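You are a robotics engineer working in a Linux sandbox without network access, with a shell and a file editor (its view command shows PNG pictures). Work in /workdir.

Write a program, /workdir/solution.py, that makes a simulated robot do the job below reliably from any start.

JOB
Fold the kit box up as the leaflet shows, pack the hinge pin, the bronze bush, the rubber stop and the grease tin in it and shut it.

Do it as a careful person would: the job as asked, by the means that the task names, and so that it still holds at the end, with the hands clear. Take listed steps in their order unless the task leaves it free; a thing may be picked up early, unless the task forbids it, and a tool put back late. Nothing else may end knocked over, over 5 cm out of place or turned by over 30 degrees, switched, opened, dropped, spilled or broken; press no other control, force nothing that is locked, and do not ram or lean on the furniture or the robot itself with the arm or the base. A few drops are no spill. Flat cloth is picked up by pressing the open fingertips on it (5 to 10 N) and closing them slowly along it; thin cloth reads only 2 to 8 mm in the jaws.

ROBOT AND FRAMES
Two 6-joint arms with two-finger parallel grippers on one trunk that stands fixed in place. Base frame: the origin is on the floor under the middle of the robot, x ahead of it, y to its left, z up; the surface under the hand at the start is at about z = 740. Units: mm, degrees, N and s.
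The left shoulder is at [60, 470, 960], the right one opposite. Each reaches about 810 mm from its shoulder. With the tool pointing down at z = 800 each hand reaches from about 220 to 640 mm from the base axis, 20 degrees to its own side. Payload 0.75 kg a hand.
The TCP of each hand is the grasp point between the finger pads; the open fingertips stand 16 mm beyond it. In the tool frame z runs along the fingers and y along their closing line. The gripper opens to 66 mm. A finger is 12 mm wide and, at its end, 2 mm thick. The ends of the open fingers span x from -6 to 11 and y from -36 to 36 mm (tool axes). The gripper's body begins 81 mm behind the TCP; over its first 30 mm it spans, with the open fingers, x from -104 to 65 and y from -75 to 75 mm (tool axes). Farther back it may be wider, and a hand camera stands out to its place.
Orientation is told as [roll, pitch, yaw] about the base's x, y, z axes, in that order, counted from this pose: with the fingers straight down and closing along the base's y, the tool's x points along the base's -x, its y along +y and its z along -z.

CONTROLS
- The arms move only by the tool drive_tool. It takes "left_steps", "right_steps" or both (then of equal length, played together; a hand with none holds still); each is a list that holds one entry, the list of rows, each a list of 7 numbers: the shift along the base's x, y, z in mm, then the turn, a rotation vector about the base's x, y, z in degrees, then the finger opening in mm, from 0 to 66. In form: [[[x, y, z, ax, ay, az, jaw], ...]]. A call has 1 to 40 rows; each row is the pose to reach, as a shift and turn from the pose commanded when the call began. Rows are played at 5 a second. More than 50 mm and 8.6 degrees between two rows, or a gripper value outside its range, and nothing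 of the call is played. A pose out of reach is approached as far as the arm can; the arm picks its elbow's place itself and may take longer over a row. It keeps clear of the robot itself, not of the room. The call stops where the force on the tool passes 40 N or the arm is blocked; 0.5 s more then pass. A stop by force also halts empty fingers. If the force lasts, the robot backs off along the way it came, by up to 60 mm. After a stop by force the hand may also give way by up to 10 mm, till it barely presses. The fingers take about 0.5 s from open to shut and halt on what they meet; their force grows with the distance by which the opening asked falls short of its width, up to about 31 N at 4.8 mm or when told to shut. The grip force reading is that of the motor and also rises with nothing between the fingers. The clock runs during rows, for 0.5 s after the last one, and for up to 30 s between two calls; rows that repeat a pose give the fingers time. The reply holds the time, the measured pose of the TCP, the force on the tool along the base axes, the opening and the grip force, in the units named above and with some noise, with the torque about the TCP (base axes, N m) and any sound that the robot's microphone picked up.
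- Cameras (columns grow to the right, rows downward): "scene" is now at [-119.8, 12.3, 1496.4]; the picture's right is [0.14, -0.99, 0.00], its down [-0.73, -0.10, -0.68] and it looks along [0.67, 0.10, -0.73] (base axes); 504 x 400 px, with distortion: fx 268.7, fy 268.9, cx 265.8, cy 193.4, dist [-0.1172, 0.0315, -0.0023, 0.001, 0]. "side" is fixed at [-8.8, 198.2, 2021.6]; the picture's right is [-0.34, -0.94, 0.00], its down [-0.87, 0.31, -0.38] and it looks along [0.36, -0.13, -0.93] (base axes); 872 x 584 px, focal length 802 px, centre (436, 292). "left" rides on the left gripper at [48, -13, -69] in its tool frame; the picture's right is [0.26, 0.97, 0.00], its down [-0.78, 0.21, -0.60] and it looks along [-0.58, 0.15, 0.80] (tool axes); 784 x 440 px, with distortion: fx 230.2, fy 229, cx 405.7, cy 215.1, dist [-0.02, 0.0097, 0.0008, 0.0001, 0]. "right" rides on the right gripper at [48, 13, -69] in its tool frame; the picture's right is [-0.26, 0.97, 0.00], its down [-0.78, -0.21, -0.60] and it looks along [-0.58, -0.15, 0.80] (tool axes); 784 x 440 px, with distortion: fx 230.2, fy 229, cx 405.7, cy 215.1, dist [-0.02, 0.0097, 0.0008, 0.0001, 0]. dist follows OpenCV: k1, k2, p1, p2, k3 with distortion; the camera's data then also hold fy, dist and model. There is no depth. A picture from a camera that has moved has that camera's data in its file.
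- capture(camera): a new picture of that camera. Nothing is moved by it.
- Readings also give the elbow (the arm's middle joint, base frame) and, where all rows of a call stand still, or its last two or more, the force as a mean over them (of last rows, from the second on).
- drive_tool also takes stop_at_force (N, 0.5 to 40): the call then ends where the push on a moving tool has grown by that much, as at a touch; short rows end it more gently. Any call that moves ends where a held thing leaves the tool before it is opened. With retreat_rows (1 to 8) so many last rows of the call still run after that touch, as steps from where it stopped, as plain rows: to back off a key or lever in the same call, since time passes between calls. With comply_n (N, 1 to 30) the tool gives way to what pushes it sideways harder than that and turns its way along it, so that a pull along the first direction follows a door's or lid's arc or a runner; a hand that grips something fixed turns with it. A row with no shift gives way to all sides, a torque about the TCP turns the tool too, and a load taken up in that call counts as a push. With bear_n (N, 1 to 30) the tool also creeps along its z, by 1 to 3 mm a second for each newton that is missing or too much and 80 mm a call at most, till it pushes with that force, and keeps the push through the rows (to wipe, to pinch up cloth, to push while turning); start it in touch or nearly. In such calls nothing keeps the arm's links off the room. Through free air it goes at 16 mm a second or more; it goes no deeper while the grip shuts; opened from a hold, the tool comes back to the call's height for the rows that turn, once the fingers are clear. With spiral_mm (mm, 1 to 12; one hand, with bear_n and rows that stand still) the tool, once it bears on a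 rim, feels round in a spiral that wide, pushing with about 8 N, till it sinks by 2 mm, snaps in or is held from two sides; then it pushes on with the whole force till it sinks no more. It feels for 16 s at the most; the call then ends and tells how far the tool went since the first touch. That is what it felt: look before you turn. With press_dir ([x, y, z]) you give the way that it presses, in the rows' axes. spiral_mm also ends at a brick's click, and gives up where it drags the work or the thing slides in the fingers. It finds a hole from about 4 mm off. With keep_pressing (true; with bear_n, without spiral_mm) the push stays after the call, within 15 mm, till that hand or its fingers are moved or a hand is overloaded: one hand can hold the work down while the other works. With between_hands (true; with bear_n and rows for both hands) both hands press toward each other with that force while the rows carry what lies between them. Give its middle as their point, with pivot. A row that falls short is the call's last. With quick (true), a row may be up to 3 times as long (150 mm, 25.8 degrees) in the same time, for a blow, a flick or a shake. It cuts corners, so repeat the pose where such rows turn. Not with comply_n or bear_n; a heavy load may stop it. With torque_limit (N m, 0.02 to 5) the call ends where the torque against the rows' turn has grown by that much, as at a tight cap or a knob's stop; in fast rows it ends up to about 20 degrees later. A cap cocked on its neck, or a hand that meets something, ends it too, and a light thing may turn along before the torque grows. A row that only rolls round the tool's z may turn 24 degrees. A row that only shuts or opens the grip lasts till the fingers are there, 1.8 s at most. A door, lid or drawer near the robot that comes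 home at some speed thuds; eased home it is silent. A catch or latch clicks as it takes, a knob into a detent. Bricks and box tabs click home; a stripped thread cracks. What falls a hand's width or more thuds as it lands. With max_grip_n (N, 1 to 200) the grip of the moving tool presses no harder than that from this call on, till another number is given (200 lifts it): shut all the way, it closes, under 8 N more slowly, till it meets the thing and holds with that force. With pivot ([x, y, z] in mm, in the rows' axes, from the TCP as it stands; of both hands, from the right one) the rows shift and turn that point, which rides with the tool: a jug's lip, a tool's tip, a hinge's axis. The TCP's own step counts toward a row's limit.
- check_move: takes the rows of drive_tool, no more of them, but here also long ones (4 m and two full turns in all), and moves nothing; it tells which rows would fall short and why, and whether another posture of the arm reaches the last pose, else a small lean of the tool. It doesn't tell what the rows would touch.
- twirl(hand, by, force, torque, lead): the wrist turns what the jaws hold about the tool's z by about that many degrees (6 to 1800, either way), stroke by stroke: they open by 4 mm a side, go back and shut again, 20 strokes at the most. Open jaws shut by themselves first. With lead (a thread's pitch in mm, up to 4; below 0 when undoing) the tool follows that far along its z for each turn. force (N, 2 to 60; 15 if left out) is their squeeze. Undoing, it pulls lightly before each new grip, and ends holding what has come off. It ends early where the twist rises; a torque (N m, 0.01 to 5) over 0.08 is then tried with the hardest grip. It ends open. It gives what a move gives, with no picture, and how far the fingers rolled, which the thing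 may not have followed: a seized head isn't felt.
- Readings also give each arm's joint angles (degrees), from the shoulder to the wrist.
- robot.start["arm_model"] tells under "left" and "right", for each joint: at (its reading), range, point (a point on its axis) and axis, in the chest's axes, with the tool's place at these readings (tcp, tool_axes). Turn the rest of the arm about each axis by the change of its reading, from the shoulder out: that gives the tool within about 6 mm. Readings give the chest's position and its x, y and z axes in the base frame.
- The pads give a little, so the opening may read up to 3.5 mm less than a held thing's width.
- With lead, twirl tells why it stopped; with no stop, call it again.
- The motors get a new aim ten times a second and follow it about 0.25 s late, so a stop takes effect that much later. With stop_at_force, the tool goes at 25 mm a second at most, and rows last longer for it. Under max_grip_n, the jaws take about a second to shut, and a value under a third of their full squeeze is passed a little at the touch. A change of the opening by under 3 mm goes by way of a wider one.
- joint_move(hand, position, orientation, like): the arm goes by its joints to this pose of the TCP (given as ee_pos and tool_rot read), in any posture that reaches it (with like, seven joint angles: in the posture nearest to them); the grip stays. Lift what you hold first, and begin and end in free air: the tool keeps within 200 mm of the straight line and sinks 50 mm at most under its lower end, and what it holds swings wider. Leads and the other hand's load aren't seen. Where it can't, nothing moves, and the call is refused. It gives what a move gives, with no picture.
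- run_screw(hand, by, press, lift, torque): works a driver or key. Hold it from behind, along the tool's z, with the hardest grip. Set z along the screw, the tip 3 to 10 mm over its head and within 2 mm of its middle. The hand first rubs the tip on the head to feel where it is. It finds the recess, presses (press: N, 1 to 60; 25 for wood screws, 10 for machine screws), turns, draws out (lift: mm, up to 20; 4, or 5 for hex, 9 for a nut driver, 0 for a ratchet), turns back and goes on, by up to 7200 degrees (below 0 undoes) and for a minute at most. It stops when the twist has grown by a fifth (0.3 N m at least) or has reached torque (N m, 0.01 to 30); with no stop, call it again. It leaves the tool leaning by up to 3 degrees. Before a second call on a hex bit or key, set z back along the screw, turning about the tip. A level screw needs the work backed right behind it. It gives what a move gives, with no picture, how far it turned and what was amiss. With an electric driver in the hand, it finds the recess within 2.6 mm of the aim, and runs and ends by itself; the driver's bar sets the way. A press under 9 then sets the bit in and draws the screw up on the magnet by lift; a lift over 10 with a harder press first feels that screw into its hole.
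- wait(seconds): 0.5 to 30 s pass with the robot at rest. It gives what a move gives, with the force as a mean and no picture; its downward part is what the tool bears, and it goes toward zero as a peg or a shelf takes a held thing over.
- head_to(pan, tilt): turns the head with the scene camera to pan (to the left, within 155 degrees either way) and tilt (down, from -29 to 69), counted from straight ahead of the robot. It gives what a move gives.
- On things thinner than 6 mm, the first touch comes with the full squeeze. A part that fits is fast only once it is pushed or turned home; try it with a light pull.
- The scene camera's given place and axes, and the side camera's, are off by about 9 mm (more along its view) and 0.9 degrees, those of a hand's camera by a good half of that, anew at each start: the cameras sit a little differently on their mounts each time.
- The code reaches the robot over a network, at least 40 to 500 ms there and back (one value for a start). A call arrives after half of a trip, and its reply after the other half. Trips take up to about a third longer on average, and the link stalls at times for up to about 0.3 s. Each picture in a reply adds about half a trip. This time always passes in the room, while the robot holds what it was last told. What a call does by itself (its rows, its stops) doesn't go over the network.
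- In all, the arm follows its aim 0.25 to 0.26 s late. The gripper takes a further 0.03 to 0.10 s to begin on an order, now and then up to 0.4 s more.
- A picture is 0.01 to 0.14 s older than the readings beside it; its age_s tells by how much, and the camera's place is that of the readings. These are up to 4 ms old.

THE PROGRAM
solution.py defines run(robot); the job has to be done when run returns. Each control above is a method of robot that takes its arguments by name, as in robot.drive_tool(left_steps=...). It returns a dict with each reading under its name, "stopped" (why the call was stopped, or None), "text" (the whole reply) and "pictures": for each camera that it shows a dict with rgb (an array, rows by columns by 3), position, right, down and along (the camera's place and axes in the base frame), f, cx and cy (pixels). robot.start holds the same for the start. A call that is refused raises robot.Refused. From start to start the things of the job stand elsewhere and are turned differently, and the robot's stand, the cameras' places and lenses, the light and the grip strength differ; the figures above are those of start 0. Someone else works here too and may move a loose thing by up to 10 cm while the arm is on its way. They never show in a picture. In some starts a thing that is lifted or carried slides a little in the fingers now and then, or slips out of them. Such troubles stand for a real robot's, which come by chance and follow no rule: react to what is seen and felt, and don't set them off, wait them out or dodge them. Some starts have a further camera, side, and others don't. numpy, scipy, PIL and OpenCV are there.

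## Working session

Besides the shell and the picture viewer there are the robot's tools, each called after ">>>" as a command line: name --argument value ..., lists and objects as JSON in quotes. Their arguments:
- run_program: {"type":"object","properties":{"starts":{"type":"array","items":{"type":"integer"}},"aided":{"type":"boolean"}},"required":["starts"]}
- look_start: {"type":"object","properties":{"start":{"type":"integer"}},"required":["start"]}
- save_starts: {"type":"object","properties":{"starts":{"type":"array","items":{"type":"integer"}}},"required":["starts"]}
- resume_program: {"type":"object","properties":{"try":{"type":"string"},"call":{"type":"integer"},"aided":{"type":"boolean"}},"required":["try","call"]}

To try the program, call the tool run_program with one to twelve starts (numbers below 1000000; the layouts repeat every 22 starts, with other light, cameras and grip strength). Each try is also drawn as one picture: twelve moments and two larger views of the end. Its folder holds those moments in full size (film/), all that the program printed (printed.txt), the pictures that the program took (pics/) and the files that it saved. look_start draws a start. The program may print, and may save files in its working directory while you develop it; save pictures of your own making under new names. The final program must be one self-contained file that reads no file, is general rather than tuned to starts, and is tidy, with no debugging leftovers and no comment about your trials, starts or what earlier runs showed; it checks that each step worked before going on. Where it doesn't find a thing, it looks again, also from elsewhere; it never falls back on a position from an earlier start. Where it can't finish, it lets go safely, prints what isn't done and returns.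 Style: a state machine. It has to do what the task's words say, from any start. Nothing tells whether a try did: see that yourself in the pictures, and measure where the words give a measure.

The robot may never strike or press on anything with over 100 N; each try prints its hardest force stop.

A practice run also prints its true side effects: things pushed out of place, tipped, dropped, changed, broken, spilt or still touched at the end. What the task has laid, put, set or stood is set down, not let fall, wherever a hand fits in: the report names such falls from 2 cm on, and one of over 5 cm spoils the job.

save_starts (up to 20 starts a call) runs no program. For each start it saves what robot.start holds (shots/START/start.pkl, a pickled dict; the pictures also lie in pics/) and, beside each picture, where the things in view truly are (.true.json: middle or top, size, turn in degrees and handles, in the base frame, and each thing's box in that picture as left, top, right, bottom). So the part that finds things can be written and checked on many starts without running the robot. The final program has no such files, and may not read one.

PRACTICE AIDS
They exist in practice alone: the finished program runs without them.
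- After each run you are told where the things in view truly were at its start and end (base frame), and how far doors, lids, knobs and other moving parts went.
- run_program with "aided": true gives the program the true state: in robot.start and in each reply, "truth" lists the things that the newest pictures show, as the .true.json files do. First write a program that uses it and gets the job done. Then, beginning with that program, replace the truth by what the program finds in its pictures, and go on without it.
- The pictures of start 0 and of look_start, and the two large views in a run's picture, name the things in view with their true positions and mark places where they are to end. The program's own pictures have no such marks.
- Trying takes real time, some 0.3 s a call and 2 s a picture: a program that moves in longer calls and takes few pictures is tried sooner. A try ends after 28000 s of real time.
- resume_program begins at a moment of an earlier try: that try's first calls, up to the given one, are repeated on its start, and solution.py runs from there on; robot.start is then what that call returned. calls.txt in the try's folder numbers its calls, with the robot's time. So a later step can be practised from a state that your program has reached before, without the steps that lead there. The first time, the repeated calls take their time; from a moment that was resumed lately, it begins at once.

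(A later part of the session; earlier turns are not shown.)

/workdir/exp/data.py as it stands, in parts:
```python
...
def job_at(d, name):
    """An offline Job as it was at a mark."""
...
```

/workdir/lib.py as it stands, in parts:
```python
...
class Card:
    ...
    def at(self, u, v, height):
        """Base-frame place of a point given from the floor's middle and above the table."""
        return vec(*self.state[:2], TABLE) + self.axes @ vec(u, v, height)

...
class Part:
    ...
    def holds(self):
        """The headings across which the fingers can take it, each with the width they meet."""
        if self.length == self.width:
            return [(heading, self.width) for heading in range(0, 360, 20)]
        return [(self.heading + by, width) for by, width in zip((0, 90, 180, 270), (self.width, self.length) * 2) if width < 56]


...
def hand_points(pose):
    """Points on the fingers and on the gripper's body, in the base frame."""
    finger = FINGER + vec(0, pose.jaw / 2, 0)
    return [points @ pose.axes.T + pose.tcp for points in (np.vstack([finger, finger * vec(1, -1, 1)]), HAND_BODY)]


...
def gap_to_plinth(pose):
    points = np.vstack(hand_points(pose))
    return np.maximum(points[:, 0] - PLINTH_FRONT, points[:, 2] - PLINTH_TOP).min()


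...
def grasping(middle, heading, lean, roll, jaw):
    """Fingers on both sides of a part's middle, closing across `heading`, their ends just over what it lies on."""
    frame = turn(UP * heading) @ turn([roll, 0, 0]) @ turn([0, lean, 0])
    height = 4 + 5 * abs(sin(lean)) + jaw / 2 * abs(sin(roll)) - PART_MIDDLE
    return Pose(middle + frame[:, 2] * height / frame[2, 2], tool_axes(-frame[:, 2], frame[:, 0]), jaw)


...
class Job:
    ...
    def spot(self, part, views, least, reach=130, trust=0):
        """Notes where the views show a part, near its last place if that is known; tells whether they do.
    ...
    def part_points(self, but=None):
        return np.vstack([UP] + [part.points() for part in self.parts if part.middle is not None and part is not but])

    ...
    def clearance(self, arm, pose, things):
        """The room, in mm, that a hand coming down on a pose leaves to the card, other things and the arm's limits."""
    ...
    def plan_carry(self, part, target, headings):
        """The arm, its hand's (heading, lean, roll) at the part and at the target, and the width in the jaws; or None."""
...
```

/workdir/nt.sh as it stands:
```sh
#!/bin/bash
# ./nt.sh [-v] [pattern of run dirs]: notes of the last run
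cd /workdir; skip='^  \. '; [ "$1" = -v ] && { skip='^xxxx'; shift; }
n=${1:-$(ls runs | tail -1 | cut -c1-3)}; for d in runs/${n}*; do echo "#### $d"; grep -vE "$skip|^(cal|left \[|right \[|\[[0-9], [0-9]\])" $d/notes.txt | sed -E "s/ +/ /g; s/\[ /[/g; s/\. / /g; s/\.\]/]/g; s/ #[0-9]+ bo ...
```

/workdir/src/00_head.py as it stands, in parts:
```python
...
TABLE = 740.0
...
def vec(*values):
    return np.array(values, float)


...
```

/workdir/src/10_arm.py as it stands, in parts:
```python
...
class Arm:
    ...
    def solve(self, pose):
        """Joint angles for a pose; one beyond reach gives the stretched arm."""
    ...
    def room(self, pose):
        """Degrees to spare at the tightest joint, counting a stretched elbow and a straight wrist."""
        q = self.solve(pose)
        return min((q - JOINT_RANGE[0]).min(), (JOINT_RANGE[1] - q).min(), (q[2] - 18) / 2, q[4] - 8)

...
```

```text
truly, at the start (base frame, mm): kit box middle [437.0, 65.0, 741.0], turned -8.0 degrees; hinge pin middle [538.0, -310.0, 750.0], turned 148.0 degrees; kit box inside top [437.0, 66.0, 743.0], turned -8.0 degrees; bronze bush middle [333.0, -300.0, 750.0], turned 104.0 degrees; rubber stop middle [312.0, 370.0, 750.0], turned -79.0 degrees; grease tin middle [283.0, 247.0, 750.0], turned -89.0 degrees; kit box inner wall middle [415.0, -90.0, 741.0], turned to -0.0 degrees (shut 90.0, open 0.0); kit box wall top middle [419.0, -63.0, 741.0], turned to -0.0 degrees (shut 90.0, open 0.0); kit box left back ear middle [337.0, 181.0, 741.0], turned to 0.0 degrees (shut 90.0, open 0.0); kit box left side middle [322.0, 81.0, 741.0], turned to 0.0 degrees (shut 90.0, open 0.0); kit box left front ear middle [308.0, -20.0, 741.0], turned to -0.0 degrees (shut 90.0, open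 0.0); kit box front wall middle [423.0, -36.0, 741.0], turned to -0.0 degrees (shut 90.0, open 0.0); kit box back wall middle [451.0, 165.0, 741.0], turned to -0.0 degrees (shut 90.0, open 0.0); kit box left lid wing middle [361.0, 278.0, 741.0], turned to 0.0 degrees (shut 90.0, open 0.0); kit box lid middle [465.0, 260.0, 741.0], turned to 0.0 degrees (shut 90.0, open 0.0); kit box right front ear middle [537.0, -53.0, 741.0], turned to -0.0 degrees (shut 90.0, open 0.0)
truly, at the end (base frame, mm): kit box middle [418.0, -38.0, 741.0], turned -2.0 degrees; hinge pin middle [396.0, -62.0, 753.0], turned -1.0 degrees; kit box inside top [418.0, -36.0, 743.0], turned -2.0 degrees; bronze bush middle [468.0, -72.0, 753.0], turned -66.0 degrees; rubber stop middle [386.0, -5.0, 753.0], turned 137.0 degrees; grease tin middle [459.0, -13.0, 753.0], turned 129.0 degrees; kit box wall top middle [415.0, -112.0, 791.0], turned to 79.9 degrees (shut 90.0, open 0.0); kit box front wall middle [415.0, -115.0, 766.0], turned to 89.5 degrees (shut 90.0, open 0.0); kit box inner wall middle [416.0, -108.0, 768.0], turned to 99.1 degrees (shut 90.0, open 0.0); kit box left front ear middle [354.0, -109.0, 765.0], turned to 89.6 degrees (shut 90.0, open 0.0); kit box lid flap middle [416.0, -103.0, 766.0], turned to 85.7 degrees (shut 90.0, open 0.0); kit box right front ear middle [478.0, -114.0, 766.0], turned to 89.6 degrees (shut 90.0, open 0.0); kit box lid middle [419.0, -31.0, 788.0], turned to 94.0 degrees (shut 90.0, open 0.0); kit box left lid wing middle [334.0, -30.0, 770.0], turned to 97.5 degrees (shut 90.0, open 0.0); kit box left side middle [328.0, -35.0, 766.0], turned to 91.5 degrees (shut 90.0, open 0.0); kit box back wall middle [421.0, 39.0, 766.0], turned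 to 87.6 degrees (shut 90.0, open 0.0)
truly, parts that move: kit box inner wall turns from 90 (shut) to 0 (open) degrees: -0 at the start, -0 to 109.5 on the way, 99.1 at the end; kit box wall top turns from 90 (shut) to 0 (open) degrees: -0 at the start, -0 to 97.5 on the way, 79.9 at the end; kit box left back ear turns from 90 (shut) to 0 (open) degrees: 0 at the start, -74.7 to 163.9 on the way, 91.3 at the end; kit box left side turns from 90 (shut) to 0 (open) degrees: 0 at the start, 0 to 159.6 on the way, 91.5 at the end; kit box left front ear turns from 90 (shut) to 0 (open) degrees: -0 at the start, -74.7 to 156.7 on the way, 89.6 at the end; kit box front wall turns from 90 (shut) to 0 (open) degrees: -0 at the start, -0.2 to 90.5 on the way, 89.5 at the end; kit box back wall turns from 90 (shut) to 0 (open) degrees: -0 at the start, -1.1 to 90.7 on the way, 87.6 at the end; kit box left lid wing turns from 90 (shut) to 0 (open) degrees: 0 at the start, 0 to 164.2 on the way, 97.5 at the end

start 48: the program ran to its end; ended at 1360 s after 723 calls; force stops 0; side effects: none; picture: runs/057_start48/film.png
truly, at the start (base frame, mm): kit box middle [443.0, -93.0, 741.0], turned -153.0 degrees; hinge pin middle [400.0, -342.0, 750.0], turned -64.0 degrees; kit box inside top [444.0, -94.0, 743.0], turned -153.0 degrees; bronze bush middle [333.0, -316.0, 750.0], turned -89.0 degrees; rubber stop middle [407.0, 264.0, 750.0], turned -75.0 degrees; grease tin middle [428.0, 500.0, 750.0], turned -151.0 degrees; kit box right back ear middle [384.0, -235.0, 741.0], turned to 0.0 degrees (shut 90.0, open 0.0); kit box right side middle [339.0, -145.0, 741.0], turned to 0.0 degrees (shut 90.0, open 0.0); kit box right lid wing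 middle [438.0, -319.0, 741.0], turned to 0.0 degrees (shut 90.0, open 0.0); kit box back wall middle [488.0, -183.0, 741.0], turned to -0.0 degrees (shut 90.0, open 0.0); kit box right front ear middle [293.0, -53.0, 741.0], turned to -0.0 degrees (shut 90.0, open 0.0); kit box lid middle [531.0, -269.0, 741.0], turned to 0.0 degrees (shut 90.0, open 0.0); kit box inner wall middle [373.0, 47.0, 741.0], turned to 0.0 degrees (shut 90.0, open 0.0); kit box wall top middle [385.0, 23.0, 741.0], turned to -0.0 degrees (shut 90.0, open 0.0); kit box front wall middle [398.0, -2.0, 741.0], turned to -0.0 degrees (shut 90.0, open 0.0); kit box lid flap middle [572.0, -351.0, 741.0], turned to 0.0 degrees (shut 90.0, open 0.0)
truly, at the end (base frame, mm): kit box middle [420.0, 42.0, 741.0], turned -177.0 degrees; hinge pin middle [405.0, 2.0, 753.0], turned -177.0 degrees; kit box inside top [420.0, 40.0, 743.0], turned -177.0 degrees; bronze bush middle [475.0, 12.0, 753.0], turned 111.0 degrees; rubber stop middle [386.0, 64.0, 753.0], turned 103.0 degrees; grease tin middle [455.0, 66.0, 753.0], turned 31.0 degrees; kit box wall top middle [416.0, 115.0, 791.0], turned to 79.9 degrees (shut 90.0, open 0.0); kit box front wall middle [416.0, 118.0, 766.0], turned to 89.5 degrees (shut 90.0, open 0.0); kit box right front ear middle [355.0, 112.0, 765.0], turned to 89.6 degrees (shut 90.0, open 0.0); kit box inner wall middle [417.0, 111.0, 768.0], turned to 99.1 degrees (shut 90.0, open 0.0); kit box lid flap middle [417.0, 107.0, 767.0], turned to 85.9 degrees (shut 90.0, open 0.0); kit box left front ear middle [479.0, 118.0, 766.0], turned to 89.6 degrees (shut 90.0, open 0.0); kit box lid middle [420.0, 35.0, 789.0], turned to 93.8 degrees (shut 90.0, open 0.0);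 kit box right back ear middle [361.0, -34.0, 765.0], turned to 90.8 degrees (shut 90.0, open 0.0); kit box back wall middle [424.0, -36.0, 766.0], turned to 87.6 degrees (shut 90.0, open 0.0); kit box right lid wing middle [336.0, 33.0, 770.0], turned to 96.6 degrees (shut 90.0, open 0.0)
truly, parts that move: kit box right back ear turns from 90 (shut) to 0 (open) degrees: 0 at the start, -70.9 to 163.8 on the way, 90.8 at the end; kit box right side turns from 90 (shut) to 0 (open) degrees: 0 at the start, 0 to 158.4 on the way, 91.5 at the end; kit box right lid wing turns from 90 (shut) to 0 (open) degrees: 0 at the start, 0 to 162.5 on the way, 96.6 at the end; kit box back wall turns from 90 (shut) to 0 (open) degrees: -0 at the start, -1.1 to 90.7 on the way, 87.6 at the end; kit box right front ear turns from 90 (shut) to 0 (open) degrees: -0 at the start, -70.9 to 156.4 on the way, 89.6 at the end; kit box lid turns from 90 (shut) to 0 (open) degrees: 0 at the start, -0.4 to 93.8 on the way, 93.8 at the end; kit box inner wall turns from 90 (shut) to 0 (open) degrees: 0 at the start, 0 to 109.3 on the way, 99.1 at the end; kit box wall top turns from 90 (shut) to 0 (open) degrees: -0 at the start, -0 to 97.5 on the way, 79.9 at the end

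start 49: the program ran to its end; ended at 1781 s after 751 calls; force stops 0; side effects: none; picture: runs/057_start49/film.png
truly, at the start (base frame, mm): kit box middle [471.0, 140.0, 741.0], turned 151.0 degrees; hinge pin middle [665.0, -189.0, 750.0], turned -141.0 degrees; kit box inside top [470.0, 139.0, 743.0], turned 151.0 degrees; bronze bush middle [455.0, -319.0, 750.0], turned -58.0 degrees; rubber stop middle [632.0, 499.0, 750.0], turned -55.0 degrees; grease tin middle [446.0, 457.0, 750.0], turned -84.0 degrees; kit box right lid wing middle [282.0, 15.0, 741.0], turned to 0.0 degrees (shut 90.0, open 0.0); kit box lid flap middle [333.0, -113.0, 741.0], turned to 0.0 degrees (shut 90.0, open 0.0); kit box lid middle [376.0, -33.0, 741.0], turned to -0.0 degrees (shut 90.0, open 0.0); kit box right side middle [369.0, 196.0, 741.0], turned to 0.0 degrees (shut 90.0, open 0.0); kit box right front ear middle [418.0, 286.0, 741.0], turned to -0.0 degrees (shut 90.0, open 0.0); kit box right back ear middle [321.0, 107.0, 741.0], turned to 0.0 degrees (shut 90.0, open 0.0); kit box back wall middle [422.0, 51.0, 741.0], turned to -0.0 degrees (shut 90.0, open 0.0); kit box left lid wing middle [468.0, -86.0, 741.0], turned to 0.0 degrees (shut 90.0, open 0.0); kit box front wall middle [519.0, 229.0, 741.0], turned to -0.0 degrees (shut 90.0, open 0.0); kit box wall top middle [532.0, 254.0, 741.0], turned to -0.0 degrees (shut 90.0, open 0.0)
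truly, at the end (base frame, mm): kit box middle [431.0, 43.0, 741.0], turned -179.0 degrees; hinge pin middle [408.0, 6.0, 753.0], turned -179.0 degrees; kit box inside top [431.0, 42.0, 743.0], turned -179.0 degrees; bronze bush middle [483.0, 13.0, 753.0], turned -77.0 degrees; rubber stop middle [399.0, 69.0, 753.0], turned 171.0 degrees; grease tin middle [472.0, 67.0, 753.0], turned 96.0 degrees; kit box wall top middle [430.0, 117.0, 791.0], turned to 79.7 degrees (shut 90.0, open 0.0); kit box front wall middle [430.0, 120.0, 766.0], turned to 89.5 degrees (shut 90.0, open 0.0); kit box right front ear middle [368.0, 116.0, 765.0], turned to 89.6 degrees (shut 90.0, open 0.0); kit box inner wall middle [430.0, 113.0, 768.0], turned to 99.3 degrees (shut 90.0, open 0.0); kit box lid flap middle [430.0, 109.0, 767.0], turned to 85.8 degrees (shut 90.0, open 0.0); kit box left front ear middle [492.0, 118.0, 766.0], turned to 89.6 degrees (shut 90.0, open 0.0); kit box lid middle [431.0, 36.0, 789.0], turned to 93.9 degrees (shut 90.0, open 0.0); kit box right lid wing middle [345.0, 38.0, 770.0], turned to 94.5 degrees (shut 90.0, open 0.0); kit box right side middle [340.0, 42.0, 766.0], turned to 91.4 degrees (shut 90.0, open 0.0); kit box back wall middle [432.0, -34.0, 766.0], turned to 87.6 degrees (shut 90.0, open 0.0)
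truly, parts that move: kit box right lid wing turns from 90 (shut) to 0 (open) degrees: 0 at the start, 0 to 158.8 on the way, 94.5 at the end; kit box lid flap turns from 90 (shut) to 0 (open) degrees: 0 at the start, -13.2 to 107.1 on the way, 85.8 at the end; kit box lid turns from 90 (shut) to 0 (open) degrees: -0 at the start, -0.2 to 93.9 on the way, 93.9 at the end; kit box right side turns from 90 (shut) to 0 (open) degrees: 0 at the start, 0 to 160.2 on the way, 91.4 at the end; kit box right front ear turns from 90 (shut) to 0 (open) degrees: -0 at the start, -76.4 to 155.7 on the way, 89.6 at the end; kit box right back ear turns from 90 (shut) to 0 (open) degrees: 0 at the start, -76.4 to 166.1 on the way, 90.8 at the end; kit box back wall turns from 90 (shut) to 0 (open) degrees: -0 at the start, -1 to 90.7 on the way, 87.6 at the end; kit box left lid wing turns from 90 (shut) to 0 (open) degrees: 0 at the start, 0 to 161.5 on the way, 96.8 at the end
rubber stop packed: the fingers missed the rubber stop

start 50: the program ran to its end; ended at 1442 s after 693 calls; force stops 0; side effects: none; picture: runs/057_start50/film.png
truly, at the start (base frame, mm): kit box middle [396.0, 7.0, 741.0], turned 164.0 degrees; hinge pin middle [366.0, -354.0, 750.0], turned -101.0 degrees; kit box inside top [395.0, 6.0, 743.0], turned 164.0 degrees; bronze bush middle [542.0, -301.0, 750.0], turned 166.0 degrees; rubber stop middle [563.0, 367.0, 750.0], turned -109.0 degrees; grease tin middle [372.0, 304.0, 750.0], turned 146.0 degrees; kit box inner wall middle [438.0, 158.0, 741.0], turned to 0.0 degrees (shut 90.0, open 0.0); kit box wall top middle [431.0, 132.0, 741.0], turned to -0.0 degrees (shut 90.0, open 0.0); kit box front wall middle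 [423.0, 105.0, 741.0], turned to -0.0 degrees (shut 90.0, open 0.0); kit box right front ear middle [312.0, 137.0, 741.0], turned to -0.0 degrees (shut 90.0, open 0.0); kit box left front ear middle [535.0, 74.0, 741.0], turned to -0.0 degrees (shut 90.0, open 0.0); kit box back wall middle [368.0, -90.0, 741.0], turned to -0.0 degrees (shut 90.0, open 0.0); kit box lid middle [342.0, -183.0, 741.0], turned to 0.0 degrees (shut 90.0, open 0.0); kit box right side middle [284.0, 39.0, 741.0], turned to -0.0 degrees (shut 90.0, open 0.0); kit box right back ear middle [257.0, -58.0, 741.0], turned to 0.0 degrees (shut 90.0, open 0.0); kit box right lid wing middle [239.0, -157.0, 741.0], turned to 0.0 degrees (shut 90.0, open 0.0)
truly, at the end (base frame, mm): kit box middle [402.0, 63.0, 741.0], turned -179.0 degrees; kit box inside top [402.0, 62.0, 743.0], turned -179.0 degrees; bronze bush middle [454.0, 33.0, 753.0], turned 146.0 degrees; rubber stop middle [369.0, 93.0, 753.0], turned 81.0 degrees; grease tin middle [442.0, 89.0, 753.0], turned -36.0 degrees; kit box wall top middle [401.0, 137.0, 791.0], turned to 80.0 degrees (shut 90.0, open 0.0); kit box front wall middle [401.0, 140.0, 766.0], turned to 89.5 degrees (shut 90.0, open 0.0); kit box inner wall middle [401.0, 133.0, 768.0], turned to 99.1 degrees (shut 90.0, open 0.0); kit box right front ear middle [339.0, 136.0, 765.0], turned to 89.6 degrees (shut 90.0, open 0.0); kit box lid flap middle [401.0, 129.0, 766.0], turned to 85.4 degrees (shut 90.0, open 0.0); kit box left front ear middle [463.0, 137.0, 766.0], turned to 89.6 degrees (shut 90.0, open 0.0); kit box lid middle [402.0, 56.0, 788.0], turned to 94.3 degrees (shut 90.0, open 0.0); kit box right lid wing middle [317.0, 58.0, 769.0],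 turned to 95.0 degrees (shut 90.0, open 0.0); kit box right side middle [311.0, 62.0, 766.0], turned to 91.4 degrees (shut 90.0, open 0.0); kit box left lid wing middle [487.0, 60.0, 769.0], turned to 96.9 degrees (shut 90.0, open 0.0); kit box left side middle [493.0, 64.0, 766.0], turned to 90.6 degrees (shut 90.0, open 0.0)
truly, parts that move: kit box inner wall turns from 90 (shut) to 0 (open) degrees: 0 at the start, 0 to 109.1 on the way, 99.1 at the end; kit box wall top turns from 90 (shut) to 0 (open) degrees: -0 at the start, -0 to 98.8 on the way, 80 at the end; kit box front wall turns from 90 (shut) to 0 (open) degrees: -0 at the start, -0.2 to 90.5 on the way, 89.5 at the end; kit box right front ear turns from 90 (shut) to 0 (open) degrees: -0 at the start, -74.1 to 156.3 on the way, 89.6 at the end; kit box left front ear turns from 90 (shut) to 0 (open) degrees: -0 at the start, -58.6 to 155.5 on the way, 89.6 at the end; kit box back wall turns from 90 (shut) to 0 (open) degrees: -0 at the start, -1.1 to 90.8 on the way, 87.6 at the end; kit box lid turns from 90 (shut) to 0 (open) degrees: 0 at the start, -0.3 to 94.3 on the way, 94.3 at the end; kit box right side turns from 90 (shut) to 0 (open) degrees: -0 at the start, -0 to 159.4 on the way, 91.4 at the end
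grease tin packed: the fingers missed the grease tin

start 51: the program ran to its end; ended at 1622 s after 753 calls; force stops 0; side effects: none; picture: runs/057_start51/film.png
truly, at the start (base frame, mm): kit box middle [432.0, -84.0, 741.0], turned -1.0 degrees; hinge pin middle [478.0, -337.0, 750.0], turned 81.0 degrees; kit box inside top [432.0, -82.0, 743.0], turned -1.0 degrees; bronze bush middle [440.0, -486.0, 750.0], turned -165.0 degrees; rubber stop middle [397.0, 404.0, 750.0], turned -94.0 degrees; grease tin middle [635.0, 325.0, 750.0], turned -130.0 degrees; kit box left lid wing middle [329.0, 118.0, 741.0], turned to 0.0 degrees (shut 90.0, open 0.0); kit box left back ear middle [317.0, 18.0, 741.0], turned to 0.0 degrees (shut 90.0, open 0.0); kit box lid middle [435.0, 113.0, 741.0], turned to 0.0 degrees (shut 90.0, open 0.0); kit box back wall middle [433.0, 17.0, 741.0], turned to -0.0 degrees (shut 90.0, open 0.0); kit box lid flap middle [436.0, 205.0, 741.0], turned to 0.0 degrees (shut 90.0, open 0.0); kit box left side middle [316.0, -83.0, 741.0], turned to 0.0 degrees (shut 90.0, open 0.0); kit box right lid wing middle [540.0, 115.0, 741.0], turned to 0.0 degrees (shut 90.0, open 0.0); kit box inner wall middle [430.0, -241.0, 741.0], turned to -0.0 degrees (shut 90.0, open 0.0); kit box right back ear middle [549.0, 15.0, 741.0], turned to 0.0 degrees (shut 90.0, open 0.0); kit box left front ear middle [315.0, -185.0, 741.0], turned to -0.0 degrees (shut 90.0, open 0.0)
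truly, at the end (base frame, mm): kit box middle [401.0, -62.0, 741.0], turned 1.0 degrees; hinge pin middle [376.0, -96.0, 753.0], turned -179.0 degrees; kit box inside top [401.0, -61.0, 743.0], turned 1.0 degrees; bronze bush middle [447.0, -90.0, 753.0], turned -83.0 degrees; rubber stop middle [370.0, -36.0, 753.0], turned 81.0 degrees; grease tin middle [441.0, -36.0, 753.0], turned 139.0 degrees; kit box wall top middle [403.0, -136.0, 791.0], turned to 79.9 degrees (shut 90.0, open 0.0); kit box front wall middle [403.0, -139.0, 766.0], turned to 89.5 degrees (shut 90.0, open 0.0); kit box inner wall middle [403.0, -132.0, 768.0], turned to 99.2 degrees (shut 90.0, open 0.0); kit box left front ear middle [341.0, -137.0, 765.0], turned to 89.6 degrees (shut 90.0, open 0.0); kit box lid flap middle [403.0, -128.0, 766.0], turned to 85.5 degrees (shut 90.0, open 0.0); kit box right front ear middle [465.0, -135.0, 766.0], turned to 89.6 degrees (shut 90.0, open 0.0); kit box lid middle [401.0, -55.0, 788.0], turned to 94.3 degrees (shut 90.0, open 0.0); kit box left lid wing middle [316.0, -60.0, 769.0], turned to 94.8 degrees (shut 90.0, open 0.0); kit box left side middle [310.0, -64.0, 766.0], turned to 91.1 degrees (shut 90.0, open 0.0); kit box right lid wing middle [486.0, -56.0, 769.0], turned to 97.4 degrees (shut 90.0, open 0.0)
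truly, parts that move: kit box left lid wing turns from 90 (shut) to 0 (open) degrees: 0 at the start, 0 to 160.5 on the way, 94.8 at the end; kit box left back ear turns from 90 (shut) to 0 (open) degrees: 0 at the start, -70.9 to 166.6 on the way, 90.9 at the end; kit box lid turns from 90 (shut) to 0 (open) degrees: 0 at the start, -0.1 to 94.3 on the way, 94.3 at the end; kit box back wall turns from 90 (shut) to 0 (open) degrees: -0 at the start, -1 to 90.8 on the way, 87.6 at the end; kit box lid flap turns from 90 (shut) to 0 (open) degrees: 0 at the start, -13.6 to 108.7 on the way, 85.5 at the end; kit box left side turns from 90 (shut) to 0 (open) degrees: 0 at the start, 0 to 158.5 on the way, 91.1 at the end; kit box right lid wing turns from 90 (shut) to 0 (open) degrees: 0 at the start, 0 to 162.7 on the way, 97.4 at the end; kit box inner wall turns from 90 (shut) to 0 (open) degrees: -0 at the start, -0 to 109.4 on the way, 99.2 at the end
grease tin packed: the fingers missed the grease tin

start 52: the program ran to its end; ended at 1569 s after 748 calls; force stops 0; side effects: none; picture: runs/057_start52/film.png
truly, at the start (base frame, mm): kit box middle [477.0, -65.0, 741.0], turned 1.0 degrees; hinge pin middle [432.0, -327.0, 750.0], turned 20.0 degrees; kit box inside top [477.0, -64.0, 743.0], turned 1.0 degrees; bronze bush middle [468.0, -264.0, 750.0], turned -177.0 degrees; rubber stop middle [372.0, 325.0, 750.0], turned 106.0 degrees; grease tin middle [561.0, 347.0, 750.0], turned -137.0 degrees; kit box left lid wing middle [369.0, 134.0, 741.0], turned to 0.0 degrees (shut 90.0, open 0.0); kit box left back ear middle [360.0, 34.0, 741.0], turned to 0.0 degrees (shut 90.0, open 0.0); kit box lid middle [475.0, 132.0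, 741.0], turned to 0.0 degrees (shut 90.0, open 0.0); kit box back wall middle [476.0, 36.0, 741.0], turned to -0.0 degrees (shut 90.0, open 0.0); kit box left side middle [361.0, -67.0, 741.0], turned to 0.0 degrees (shut 90.0, open 0.0); kit box lid flap middle [474.0, 223.0, 741.0], turned to 0.0 degrees (shut 90.0, open 0.0); kit box left front ear middle [362.0, -169.0, 741.0], turned to -0.0 degrees (shut 90.0, open 0.0); kit box front wall middle [478.0, -167.0, 741.0], turned to -0.0 degrees (shut 90.0, open 0.0); kit box right lid wing middle [581.0, 136.0, 741.0], turned to 0.0 degrees (shut 90.0, open 0.0); kit box wall top middle [478.0, -195.0, 741.0], turned to -0.0 degrees (shut 90.0, open 0.0)
truly, at the end (base frame, mm): kit box middle [416.0, -44.0, 741.0], turned -3.0 degrees; hinge pin middle [388.0, -65.0, 753.0], turned -3.0 degrees; kit box inside top [416.0, -43.0, 743.0], turned -3.0 degrees; bronze bush middle [465.0, -77.0, 753.0], turned 110.0 degrees; rubber stop middle [387.0, -11.0, 753.0], turned -103.0 degrees; grease tin middle [456.0, -21.0, 753.0], turned -160.0 degrees; kit box wall top middle [412.0, -118.0, 791.0], turned to 79.6 degrees (shut 90.0, open 0.0); kit box front wall middle [411.0, -121.0, 766.0], turned to 89.5 degrees (shut 90.0, open 0.0); kit box inner wall middle [412.0, -114.0, 768.0], turned to 99.4 degrees (shut 90.0, open 0.0); kit box lid flap middle [412.0, -109.0, 768.0], turned to 86.3 degrees (shut 90.0, open 0.0); kit box left front ear middle [350.0, -114.0, 765.0], turned to 89.6 degrees (shut 90.0, open 0.0); kit box right front ear middle [474.0, -121.0, 766.0], turned to 89.6 degrees (shut 90.0, open 0.0); kit box lid middle [416.0, -37.0, 789.0], turned to 93.4 degrees (shut 90.0, open 0.0);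 kit box left lid wing middle [331.0, -35.0, 771.0], turned to 95.5 degrees (shut 90.0, open 0.0); kit box left side middle [325.0, -39.0, 766.0], turned to 91.4 degrees (shut 90.0, open 0.0); kit box back wall middle [420.0, 33.0, 766.0], turned to 87.6 degrees (shut 90.0, open 0.0)
truly, parts that move: kit box left lid wing turns from 90 (shut) to 0 (open) degrees: 0 at the start, 0 to 160.7 on the way, 95.5 at the end; kit box left back ear turns from 90 (shut) to 0 (open) degrees: 0 at the start, -69.9 to 166.7 on the way, 91 at the end; kit box lid turns from 90 (shut) to 0 (open) degrees: 0 at the start, -0.3 to 93.4 on the way, 93.4 at the end; kit box back wall turns from 90 (shut) to 0 (open) degrees: -0 at the start, -0.1 to 90.8 on the way, 87.6 at the end; kit box left side turns from 90 (shut) to 0 (open) degrees: 0 at the start, 0 to 158.1 on the way, 91.4 at the end; kit box lid flap turns from 90 (shut) to 0 (open) degrees: 0 at the start, -13 to 108.6 on the way, 86.3 at the end; kit box left front ear turns from 90 (shut) to 0 (open) degrees: -0 at the start, -70 to 157.8 on the way, 89.6 at the end; kit box front wall turns from 90 (shut) to 0 (open) degrees: -0 at the start, -0.2 to 90.5 on the way, 89.5 at the end

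start 53: the program ran to its end; ended at 1844 s after 964 calls; force stops 1, the hardest at 44 N; side effects: none; picture: runs/057_start53/film.png
truly, at the start (base frame, mm): kit box middle [332.0, -8.0, 741.0], turned -17.0 degrees; hinge pin middle [269.0, -363.0, 750.0], turned 108.0 degrees; kit box inside top [332.0, -6.0, 743.0], turned -17.0 degrees; bronze bush middle [343.0, -325.0, 750.0], turned 55.0 degrees; rubber stop middle [319.0, 377.0, 750.0], turned -98.0 degrees; grease tin middle [634.0, 183.0, 750.0], turned 59.0 degrees; kit box wall top middle [293.0, -131.0, 741.0], turned to -0.0 degrees (shut 90.0, open 0.0); kit box inner wall middle [285.0, -157.0, 741.0], turned to -0.0 degrees (shut 90.0, open 0.0); kit box front wall middle [302.0, -104.0, 741.0], turned to -0.0 degrees (shut 90.0, open 0.0); kit box back wall middle [362.0, 89.0, 741.0], turned to -0.0 degrees (shut 90.0, open 0.0); kit box right front ear middle [412.0, -140.0, 741.0], turned to -0.0 degrees (shut 90.0, open 0.0); kit box left back ear middle [251.0, 123.0, 741.0], turned to 0.0 degrees (shut 90.0, open 0.0); kit box lid middle [390.0, 181.0, 741.0], turned to 0.0 degrees (shut 90.0, open 0.0); kit box left lid wing middle [290.0, 215.0, 741.0], turned to 0.0 degrees (shut 90.0, open 0.0); kit box left front ear middle [190.0, -71.0, 741.0], turned to -0.0 degrees (shut 90.0, open 0.0); kit box left side middle [221.0, 27.0, 741.0], turned to 0.0 degrees (shut 90.0, open 0.0)
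truly, at the end (base frame, mm): kit box middle [409.0, -53.0, 741.0], turned -1.0 degrees; hinge pin middle [269.0, -363.0, 750.0], turned 108.0 degrees; kit box inside top [409.0, -51.0, 743.0], turned -1.0 degrees; bronze bush middle [343.0, -325.0, 750.0], turned 55.0 degrees; rubber stop middle [319.0, 377.0, 750.0], turned -98.0 degrees; grease tin middle [634.0, 183.0, 750.0], turned 59.0 degrees; kit box lid flap middle [412.0, 179.0, 876.0], turned to 51.3 degrees (shut 90.0, open 0.0); kit box lid middle [411.0, 121.0, 814.0], turned to -1.4 degrees (shut 90.0, open 0.0); kit box left lid wing middle [326.0, 113.0, 830.0], turned to 97.6 degrees (shut 90.0, open 0.0); kit box wall top middle [409.0, -126.0, 791.0], turned to 79.6 degrees (shut 90.0, open 0.0); kit box right lid wing middle [494.0, 112.0, 830.0], turned to 100.8 degrees (shut 90.0, open 0.0); kit box front wall middle [409.0, -130.0, 766.0], turned to 89.5 degrees (shut 90.0, open 0.0); kit box inner wall middle [409.0, -122.0, 768.0], turned to 99.4 degrees (shut 90.0, open 0.0); kit box left front ear middle [347.0, -126.0, 765.0], turned to 89.6 degrees (shut 90.0, open 0.0); kit box right front ear middle [471.0, -127.0, 766.0], turned to 89.6 degrees (shut 90.0, open 0.0); kit box left side middle [319.0, -52.0, 766.0], turned to 91.4 degrees (shut 90.0, open 0.0)
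truly, parts that move: kit box wall top turns from 90 (shut) to 0 (open) degrees: -0 at the start, -0 to 97.4 on the way, 79.6 at the end; kit box inner wall turns from 90 (shut) to 0 (open) degrees: -0 at the start, -0.1 to 110 on the way, 99.4 at the end; kit box front wall turns from 90 (shut) to 0 (open) degrees: -0 at the start, -0.2 to 90.6 on the way, 89.5 at the end; kit box back wall turns from 90 (shut) to 0 (open) degrees: -0 at the start, -0.9 to 90.7 on the way, 38.5 at the end; kit box right front ear turns from 90 (shut) to 0 (open) degrees: -0 at the start, -46 to 155.7 on the way, 89.6 at the end; kit box left back ear turns from 90 (shut) to 0 (open) degrees: 0 at the start, -72.7 to 167.3 on the way, 97.3 at the end; kit box lid turns from 90 (shut) to 0 (open) degrees: 0 at the start, -1.4 to 3.8 on the way, -1.4 at the end; kit box left lid wing turns from 90 (shut) to 0 (open) degrees: 0 at the start, 0 to 163.8 on the way, 97.6 at the end
hinge pin packed: the hinge pin is out of reach
hinge pin packed: the hinge pin is out of reach
hinge pin packed: the hinge pin is out of reach
hinge pin packed: the hinge pin is out of reach
hinge pin packed: the hinge pin is out of reach
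hinge pin packed: the hinge pin is out of reach
hinge pin packed: stopped in row 1 (right hand): the force on the tool passed its limit at 44 N (the readings are from after the stop); the commanded pose is now the measured one
hinge pin packed: the hinge pin is out of reach
hinge pin packed: the hinge pin is out of reach
hinge pin packed: the hinge pin is out of reach
Not done: hinge pin packed, bronze bush packed, rubber stop packed, grease tin packed, lid shut

start 54: the program ran to its end; ended at 1633 s after 813 calls; force stops 0; side effects: none; picture: runs/057_start54/film.png
truly, at the start (base frame, mm): kit box middle [398.0, -78.0, 741.0], turned -6.0 degrees; hinge pin middle [347.0, -432.0, 750.0], turned -134.0 degrees; kit box inside top [398.0, -76.0, 743.0], turned -6.0 degrees; bronze bush middle [675.0, -194.0, 750.0], turned -173.0 degrees; rubber stop middle [344.0, 301.0, 750.0], turned -116.0 degrees; grease tin middle [472.0, 345.0, 750.0], turned 21.0 degrees; kit box left lid wing middle [314.0, 132.0, 741.0], turned to 0.0 degrees (shut 90.0, open 0.0); kit box left front ear middle [272.0, -168.0, 741.0], turned to -0.0 degrees (shut 90.0, open 0.0); kit box front wall middle [388.0, -179.0, 741.0], turned to -0.0 degrees (shut 90.0, open 0.0); kit box lid middle [419.0, 118.0, 741.0], turned to 0.0 degrees (shut 90.0, open 0.0); kit box left side middle [283.0, -66.0, 741.0], turned to 0.0 degrees (shut 90.0, open 0.0); kit box wall top middle [385.0, -206.0, 741.0], turned to -0.0 degrees (shut 90.0, open 0.0); kit box left back ear middle [293.0, 34.0, 741.0], turned to 0.0 degrees (shut 90.0, open 0.0); kit box inner wall middle [382.0, -234.0, 741.0], turned to -0.0 degrees (shut 90.0, open 0.0); kit box lid flap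 middle [428.0, 209.0, 741.0], turned to 0.0 degrees (shut 90.0, open 0.0); kit box back wall middle [409.0, 23.0, 741.0], turned to -0.0 degrees (shut 90.0, open 0.0)
truly, at the end (base frame, mm): kit box middle [402.0, -64.0, 741.0], turned 1.0 degrees; kit box inside top [402.0, -62.0, 743.0], turned 1.0 degrees; bronze bush middle [447.0, -92.0, 753.0], turned 148.0 degrees; rubber stop middle [369.0, -44.0, 753.0], turned -99.0 degrees; grease tin middle [442.0, -40.0, 753.0], turned -119.0 degrees; kit box wall top middle [403.0, -138.0, 791.0], turned to 80.0 degrees (shut 90.0, open 0.0); kit box front wall middle [403.0, -141.0, 766.0], turned to 89.5 degrees (shut 90.0, open 0.0); kit box inner wall middle [403.0, -134.0, 768.0], turned to 99.1 degrees (shut 90.0, open 0.0); kit box lid flap middle [403.0, -129.0, 769.0], turned to 86.6 degrees (shut 90.0, open 0.0); kit box left front ear middle [341.0, -138.0, 765.0], turned to 89.6 degrees (shut 90.0, open 0.0); kit box right front ear middle [465.0, -137.0, 766.0], turned to 89.6 degrees (shut 90.0, open 0.0); kit box lid middle [402.0, -57.0, 790.0], turned to 93.1 degrees (shut 90.0, open 0.0); kit box left lid wing middle [317.0, -61.0, 771.0], turned to 96.6 degrees (shut 90.0, open 0.0); kit box left side middle [311.0, -65.0, 766.0], turned to 91.4 degrees (shut 90.0, open 0.0); kit box right lid wing middle [487.0, -59.0, 771.0], turned to 96.3 degrees (shut 90.0, open 0.0); kit box right side middle [493.0, -63.0, 766.0], turned to 89.7 degrees (shut 90.0, open 0.0)
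truly, parts that move: kit box left lid wing turns from 90 (shut) to 0 (open) degrees: 0 at the start, 0 to 162.7 on the way, 96.6 at the end; kit box left front ear turns from 90 (shut) to 0 (open) degrees: -0 at the start, -69 to 155.1 on the way, 89.6 at the end; kit box front wall turns from 90 (shut) to 0 (open) degrees: -0 at the start, -0.2 to 90.5 on the way, 89.5 at the end; kit box lid turns from 90 (shut) to 0 (open) degrees: 0 at the start, -0.3 to 93.1 on the way, 93.1 at the end; kit box left side turns from 90 (shut) to 0 (open) degrees: 0 at the start, 0 to 157.8 on the way, 91.4 at the end; kit box wall top turns from 90 (shut) to 0 (open) degrees: -0 at the start, -0 to 97.5 on the way, 80 at the end; kit box left back ear turns from 90 (shut) to 0 (open) degrees: 0 at the start, -68.9 to 164 on the way, 91.7 at the end; kit box inner wall turns from 90 (shut) to 0 (open) degrees: -0 at the start, -0 to 109.3 on the way, 99.1 at the end

start 55: the program ran to its end; ended at 1566 s after 738 calls; force stops 0; side effects: none; picture: runs/057_start55/film.png
truly, at the start (base frame, mm): kit box middle [471.0, -76.0, 741.0], turned 11.0 degrees; hinge pin middle [377.0, -385.0, 750.0], turned 117.0 degrees; kit box inside top [471.0, -74.0, 743.0], turned 11.0 degrees; bronze bush middle [337.0, -296.0, 750.0], turned -167.0 degrees; rubber stop middle [612.0, 424.0, 750.0], turned 125.0 degrees; grease tin middle [353.0, 341.0, 750.0], turned 152.0 degrees; kit box left front ear middle [378.0, -199.0, 741.0], turned to -0.0 degrees (shut 90.0, open 0.0); kit box left side middle [357.0, -99.0, 741.0], turned to 0.0 degrees (shut 90.0, open 0.0); kit box front wall middle [491.0, -175.0, 741.0], turned to -0.0 degrees (shut 90.0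, open 0.0); kit box wall top middle [497.0, -202.0, 741.0], turned to -0.0 degrees (shut 90.0, open 0.0); kit box left lid wing middle [328.0, 100.0, 741.0], turned to 0.0 degrees (shut 90.0, open 0.0); kit box inner wall middle [502.0, -229.0, 741.0], turned to 0.0 degrees (shut 90.0, open 0.0); kit box lid middle [432.0, 118.0, 741.0], turned to 0.0 degrees (shut 90.0, open 0.0); kit box left back ear middle [338.0, 0.0, 741.0], turned to 0.0 degrees (shut 90.0, open 0.0); kit box lid flap middle [414.0, 207.0, 741.0], turned to 0.0 degrees (shut 90.0, open 0.0); kit box back wall middle [451.0, 24.0, 741.0], turned to -0.0 degrees (shut 90.0, open 0.0)
truly, at the end (base frame, mm): kit box middle [404.0, -49.0, 741.0], turned 1.0 degrees; hinge pin middle [385.0, -74.0, 753.0], turned -179.0 degrees; kit box inside top [404.0, -48.0, 743.0], turned 1.0 degrees; bronze bush middle [459.0, -77.0, 753.0], turned 41.0 degrees; rubber stop middle [374.0, -26.0, 753.0], turned 141.0 degrees; grease tin middle [444.0, -22.0, 753.0], turned -8.0 degrees; kit box wall top middle [405.0, -123.0, 791.0], turned to 80.2 degrees (shut 90.0, open 0.0); kit box front wall middle [405.0, -126.0, 766.0], turned to 89.5 degrees (shut 90.0, open 0.0); kit box inner wall middle [405.0, -119.0, 768.0], turned to 98.8 degrees (shut 90.0, open 0.0); kit box left front ear middle [343.0, -123.0, 765.0], turned to 89.6 degrees (shut 90.0, open 0.0); kit box lid flap middle [405.0, -115.0, 765.0], turned to 85.4 degrees (shut 90.0, open 0.0); kit box right front ear middle [467.0, -122.0, 766.0], turned to 89.6 degrees (shut 90.0, open 0.0); kit box lid middle [404.0, -42.0, 788.0], turned to 94.3 degrees (shut 90.0, open 0.0); kit box left lid wing middle [319.0, -46.0, 769.0], turned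 to 95.4 degrees (shut 90.0, open 0.0); kit box left side middle [313.0, -50.0, 766.0], turned to 91.4 degrees (shut 90.0, open 0.0); kit box back wall middle [403.0, 28.0, 766.0], turned to 87.6 degrees (shut 90.0, open 0.0)
truly, parts that move: kit box left front ear turns from 90 (shut) to 0 (open) degrees: -0 at the start, -73.3 to 155.3 on the way, 89.6 at the end; kit box left side turns from 90 (shut) to 0 (open) degrees: 0 at the start, 0 to 159.2 on the way, 91.4 at the end; kit box front wall turns from 90 (shut) to 0 (open) degrees: -0 at the start, -0.2 to 90.6 on the way, 89.5 at the end; kit box wall top turns from 90 (shut) to 0 (open) degrees: -0 at the start, -0 to 97.9 on the way, 80.2 at the end; kit box left lid wing turns from 90 (shut) to 0 (open) degrees: 0 at the start, 0 to 161 on the way, 95.4 at the end; kit box inner wall turns from 90 (shut) to 0 (open) degrees: 0 at the start, 0 to 109.8 on the way, 98.8 at the end; kit box lid turns from 90 (shut) to 0 (open) degrees: 0 at the start, -0.3 to 94.3 on the way, 94.3 at the end; kit box left back ear turns from 90 (shut) to 0 (open) degrees: 0 at the start, -73.3 to 165.1 on the way, 91.3 at the end
hinge pin packed: stopped in row 10 (right hand): the held thing left the tool; the commanded pose is now the measured one
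```

```bash
cd /workdir && cp solution.py bak/solution_057.py && ls runs/057_start53 && ls runs/057_start53/pics | tail -150 | grep png | tr '\n' ' '; cat exp/mont.py; tail -5 runs/057_start53/calls.txt | cut -c1-200
```

```text
calls.txt
film
film.png
pics
printed.txt
solution.py
792_scene.png 793_left.png 794_right.png 796_scene.png 797_right.png 806_scene.png 807_left.png 808_right.png 810_scene.png 811_right.png 820_scene.png 821_left.png 822_right.png 828_scene.png 829_left.png 830_right.png 832_scene.png 833_right.png 842_scene.png 843_left.png 844_right.png 846_scene.png 847_right.png 856_scene.png 857_left.png 858_right.png 864_scene.png 865_left.png 866_right.png 868_scene.png 869_right.png 878_scene.png 879_left.png 880_right.png 882_scene.png 883_right.png 891_scene.png 892_left.png 893_right.png 895_scene.png 896_right.png 906_scene.png 907_left.png 908_right.png 914_scene.png 915_left.png 916_right.png 918_scene.png 919_right.png 928_scene.png 929_left.png 930_right.png 932_scene.png 933_right.png 942_scene.png 943_left.png 944_right.png 950_scene.png 951_left.png 952_right.png 954_scene.png 955_right.png 964_scene.png 965_left.png 966_right.png 968_scene.png 969_right.png 978_scene.png 979_left.png 980_right.png 986_scene.png 987_left.png 988_right.png 990_scene.png 991_right.png from data import *
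L=looks(load(sys.argv[1])); rows=[]
for k in map(int,sys.argv[2:]):
    row=[]
    for cam in ('scene','left','right'):
        e=[e for e in L[k] if e['camera']==cam]
        im=np.zeros((360,600,3),np.uint8)
        if e:
            im=cv2.imread(e[0]['file'])
            im=cv2.resize(im[140:260,166:366],(600,360),interpolation=cv2.INTER_CUBIC) if cam=='scene' else im[0:360,100:700][::-1,::-1]
        row.append(im)
    rows.append(np.hstack(row))
cv2.imwrite('/workdir/pics/m.png',np.vstack(rows))
960 1842.3 s joint_move
961 1843.2 s joint_move
962 1843.3 s capture
963 1843.6 s capture
964 1843.8 s capture
```

View /workdir/runs/057_start53/film.png

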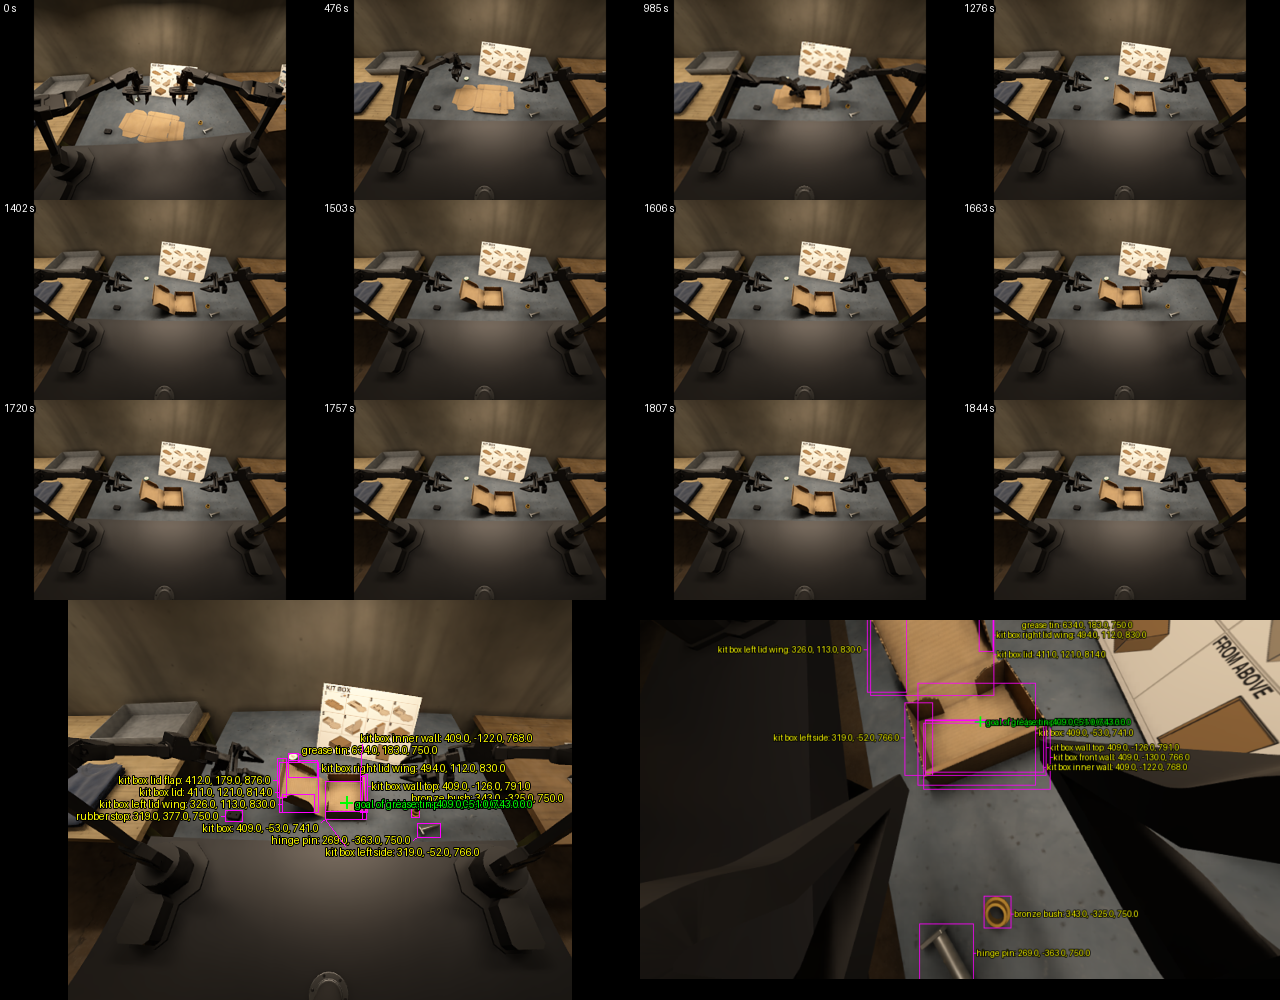

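```bash
cd /workdir && ls runs | grep -E "start(9|31)$"; ./nt.sh 05*start31 | grep -E "grasp|TROUB|END" | cut -c1-150; cd exp; cat > t20.py <<'E'
from data import *
import time
j=job_at('054_start31' if len(sys.argv)<2 else sys.argv[1],'hipipa0'); p=j.parts[0]; print(p.middle,p.heading,j.card.state[:3])
arm=j.body.right; things=cKDTree(np.vstack([j.part_points(but=p),j.leaflet]))
target=j.card.at(p.spot[0],p.spot[1]*j.card.hand,13); hs=j.card.state[2]+vec(0,180)
for dx in (10,0,-5,-10,-20):
    m=p.middle.copy(); p.middle=m+vec(dx,0,0); t=time.time(); c=j.plan_carry(p,target,hs); print(dx,c and c[1:],round(time.time()-t,1)); p.middle=m
for h,w in p.holds():
  for lean in (0,20,-20,38,-38):
    for roll in (0,13,-13,26,-26):
        pose=grasping(p.middle,h,lean,roll,46); f,palm=hand_points(pose)
        if gap_to_plinth(pose)>0: print(round(h),lean,roll,'room %.0f plinth %.0f things %.0f table %.0f all %.0f'%(arm.room(pose),gap_to_plinth(pose),things.query(f)[0].min(),palm[:,2].min()-TABLE,j.clearance(arm,pose,things)),arm.solve(pose).round(),[round(j.clearance(arm,grasping(target,hh,lean,roll,28),things)) for hh in hs])
E
ls ../runs | grep start31
```

```text
004_start9
053_start31
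grasp right [105.3 0 13 ] [177.2 0 13 ] 18 17.3
grasp right [200 -10 0] [317.2 -10 0 ] 34 25.0
grasp left [261.8 10 0 ] [77.2 10 0 ] 34 32.9
grasp left [120 30 0] [177.2 30 0 ] 46 43.2
END DONE t=1272 real=1562  417,-41,-2 back=88 ffe=90 flap=86 front=90 inner=98 lid=94 nbe=90 nfe=90 nw=98 rim=81
053_start31
```

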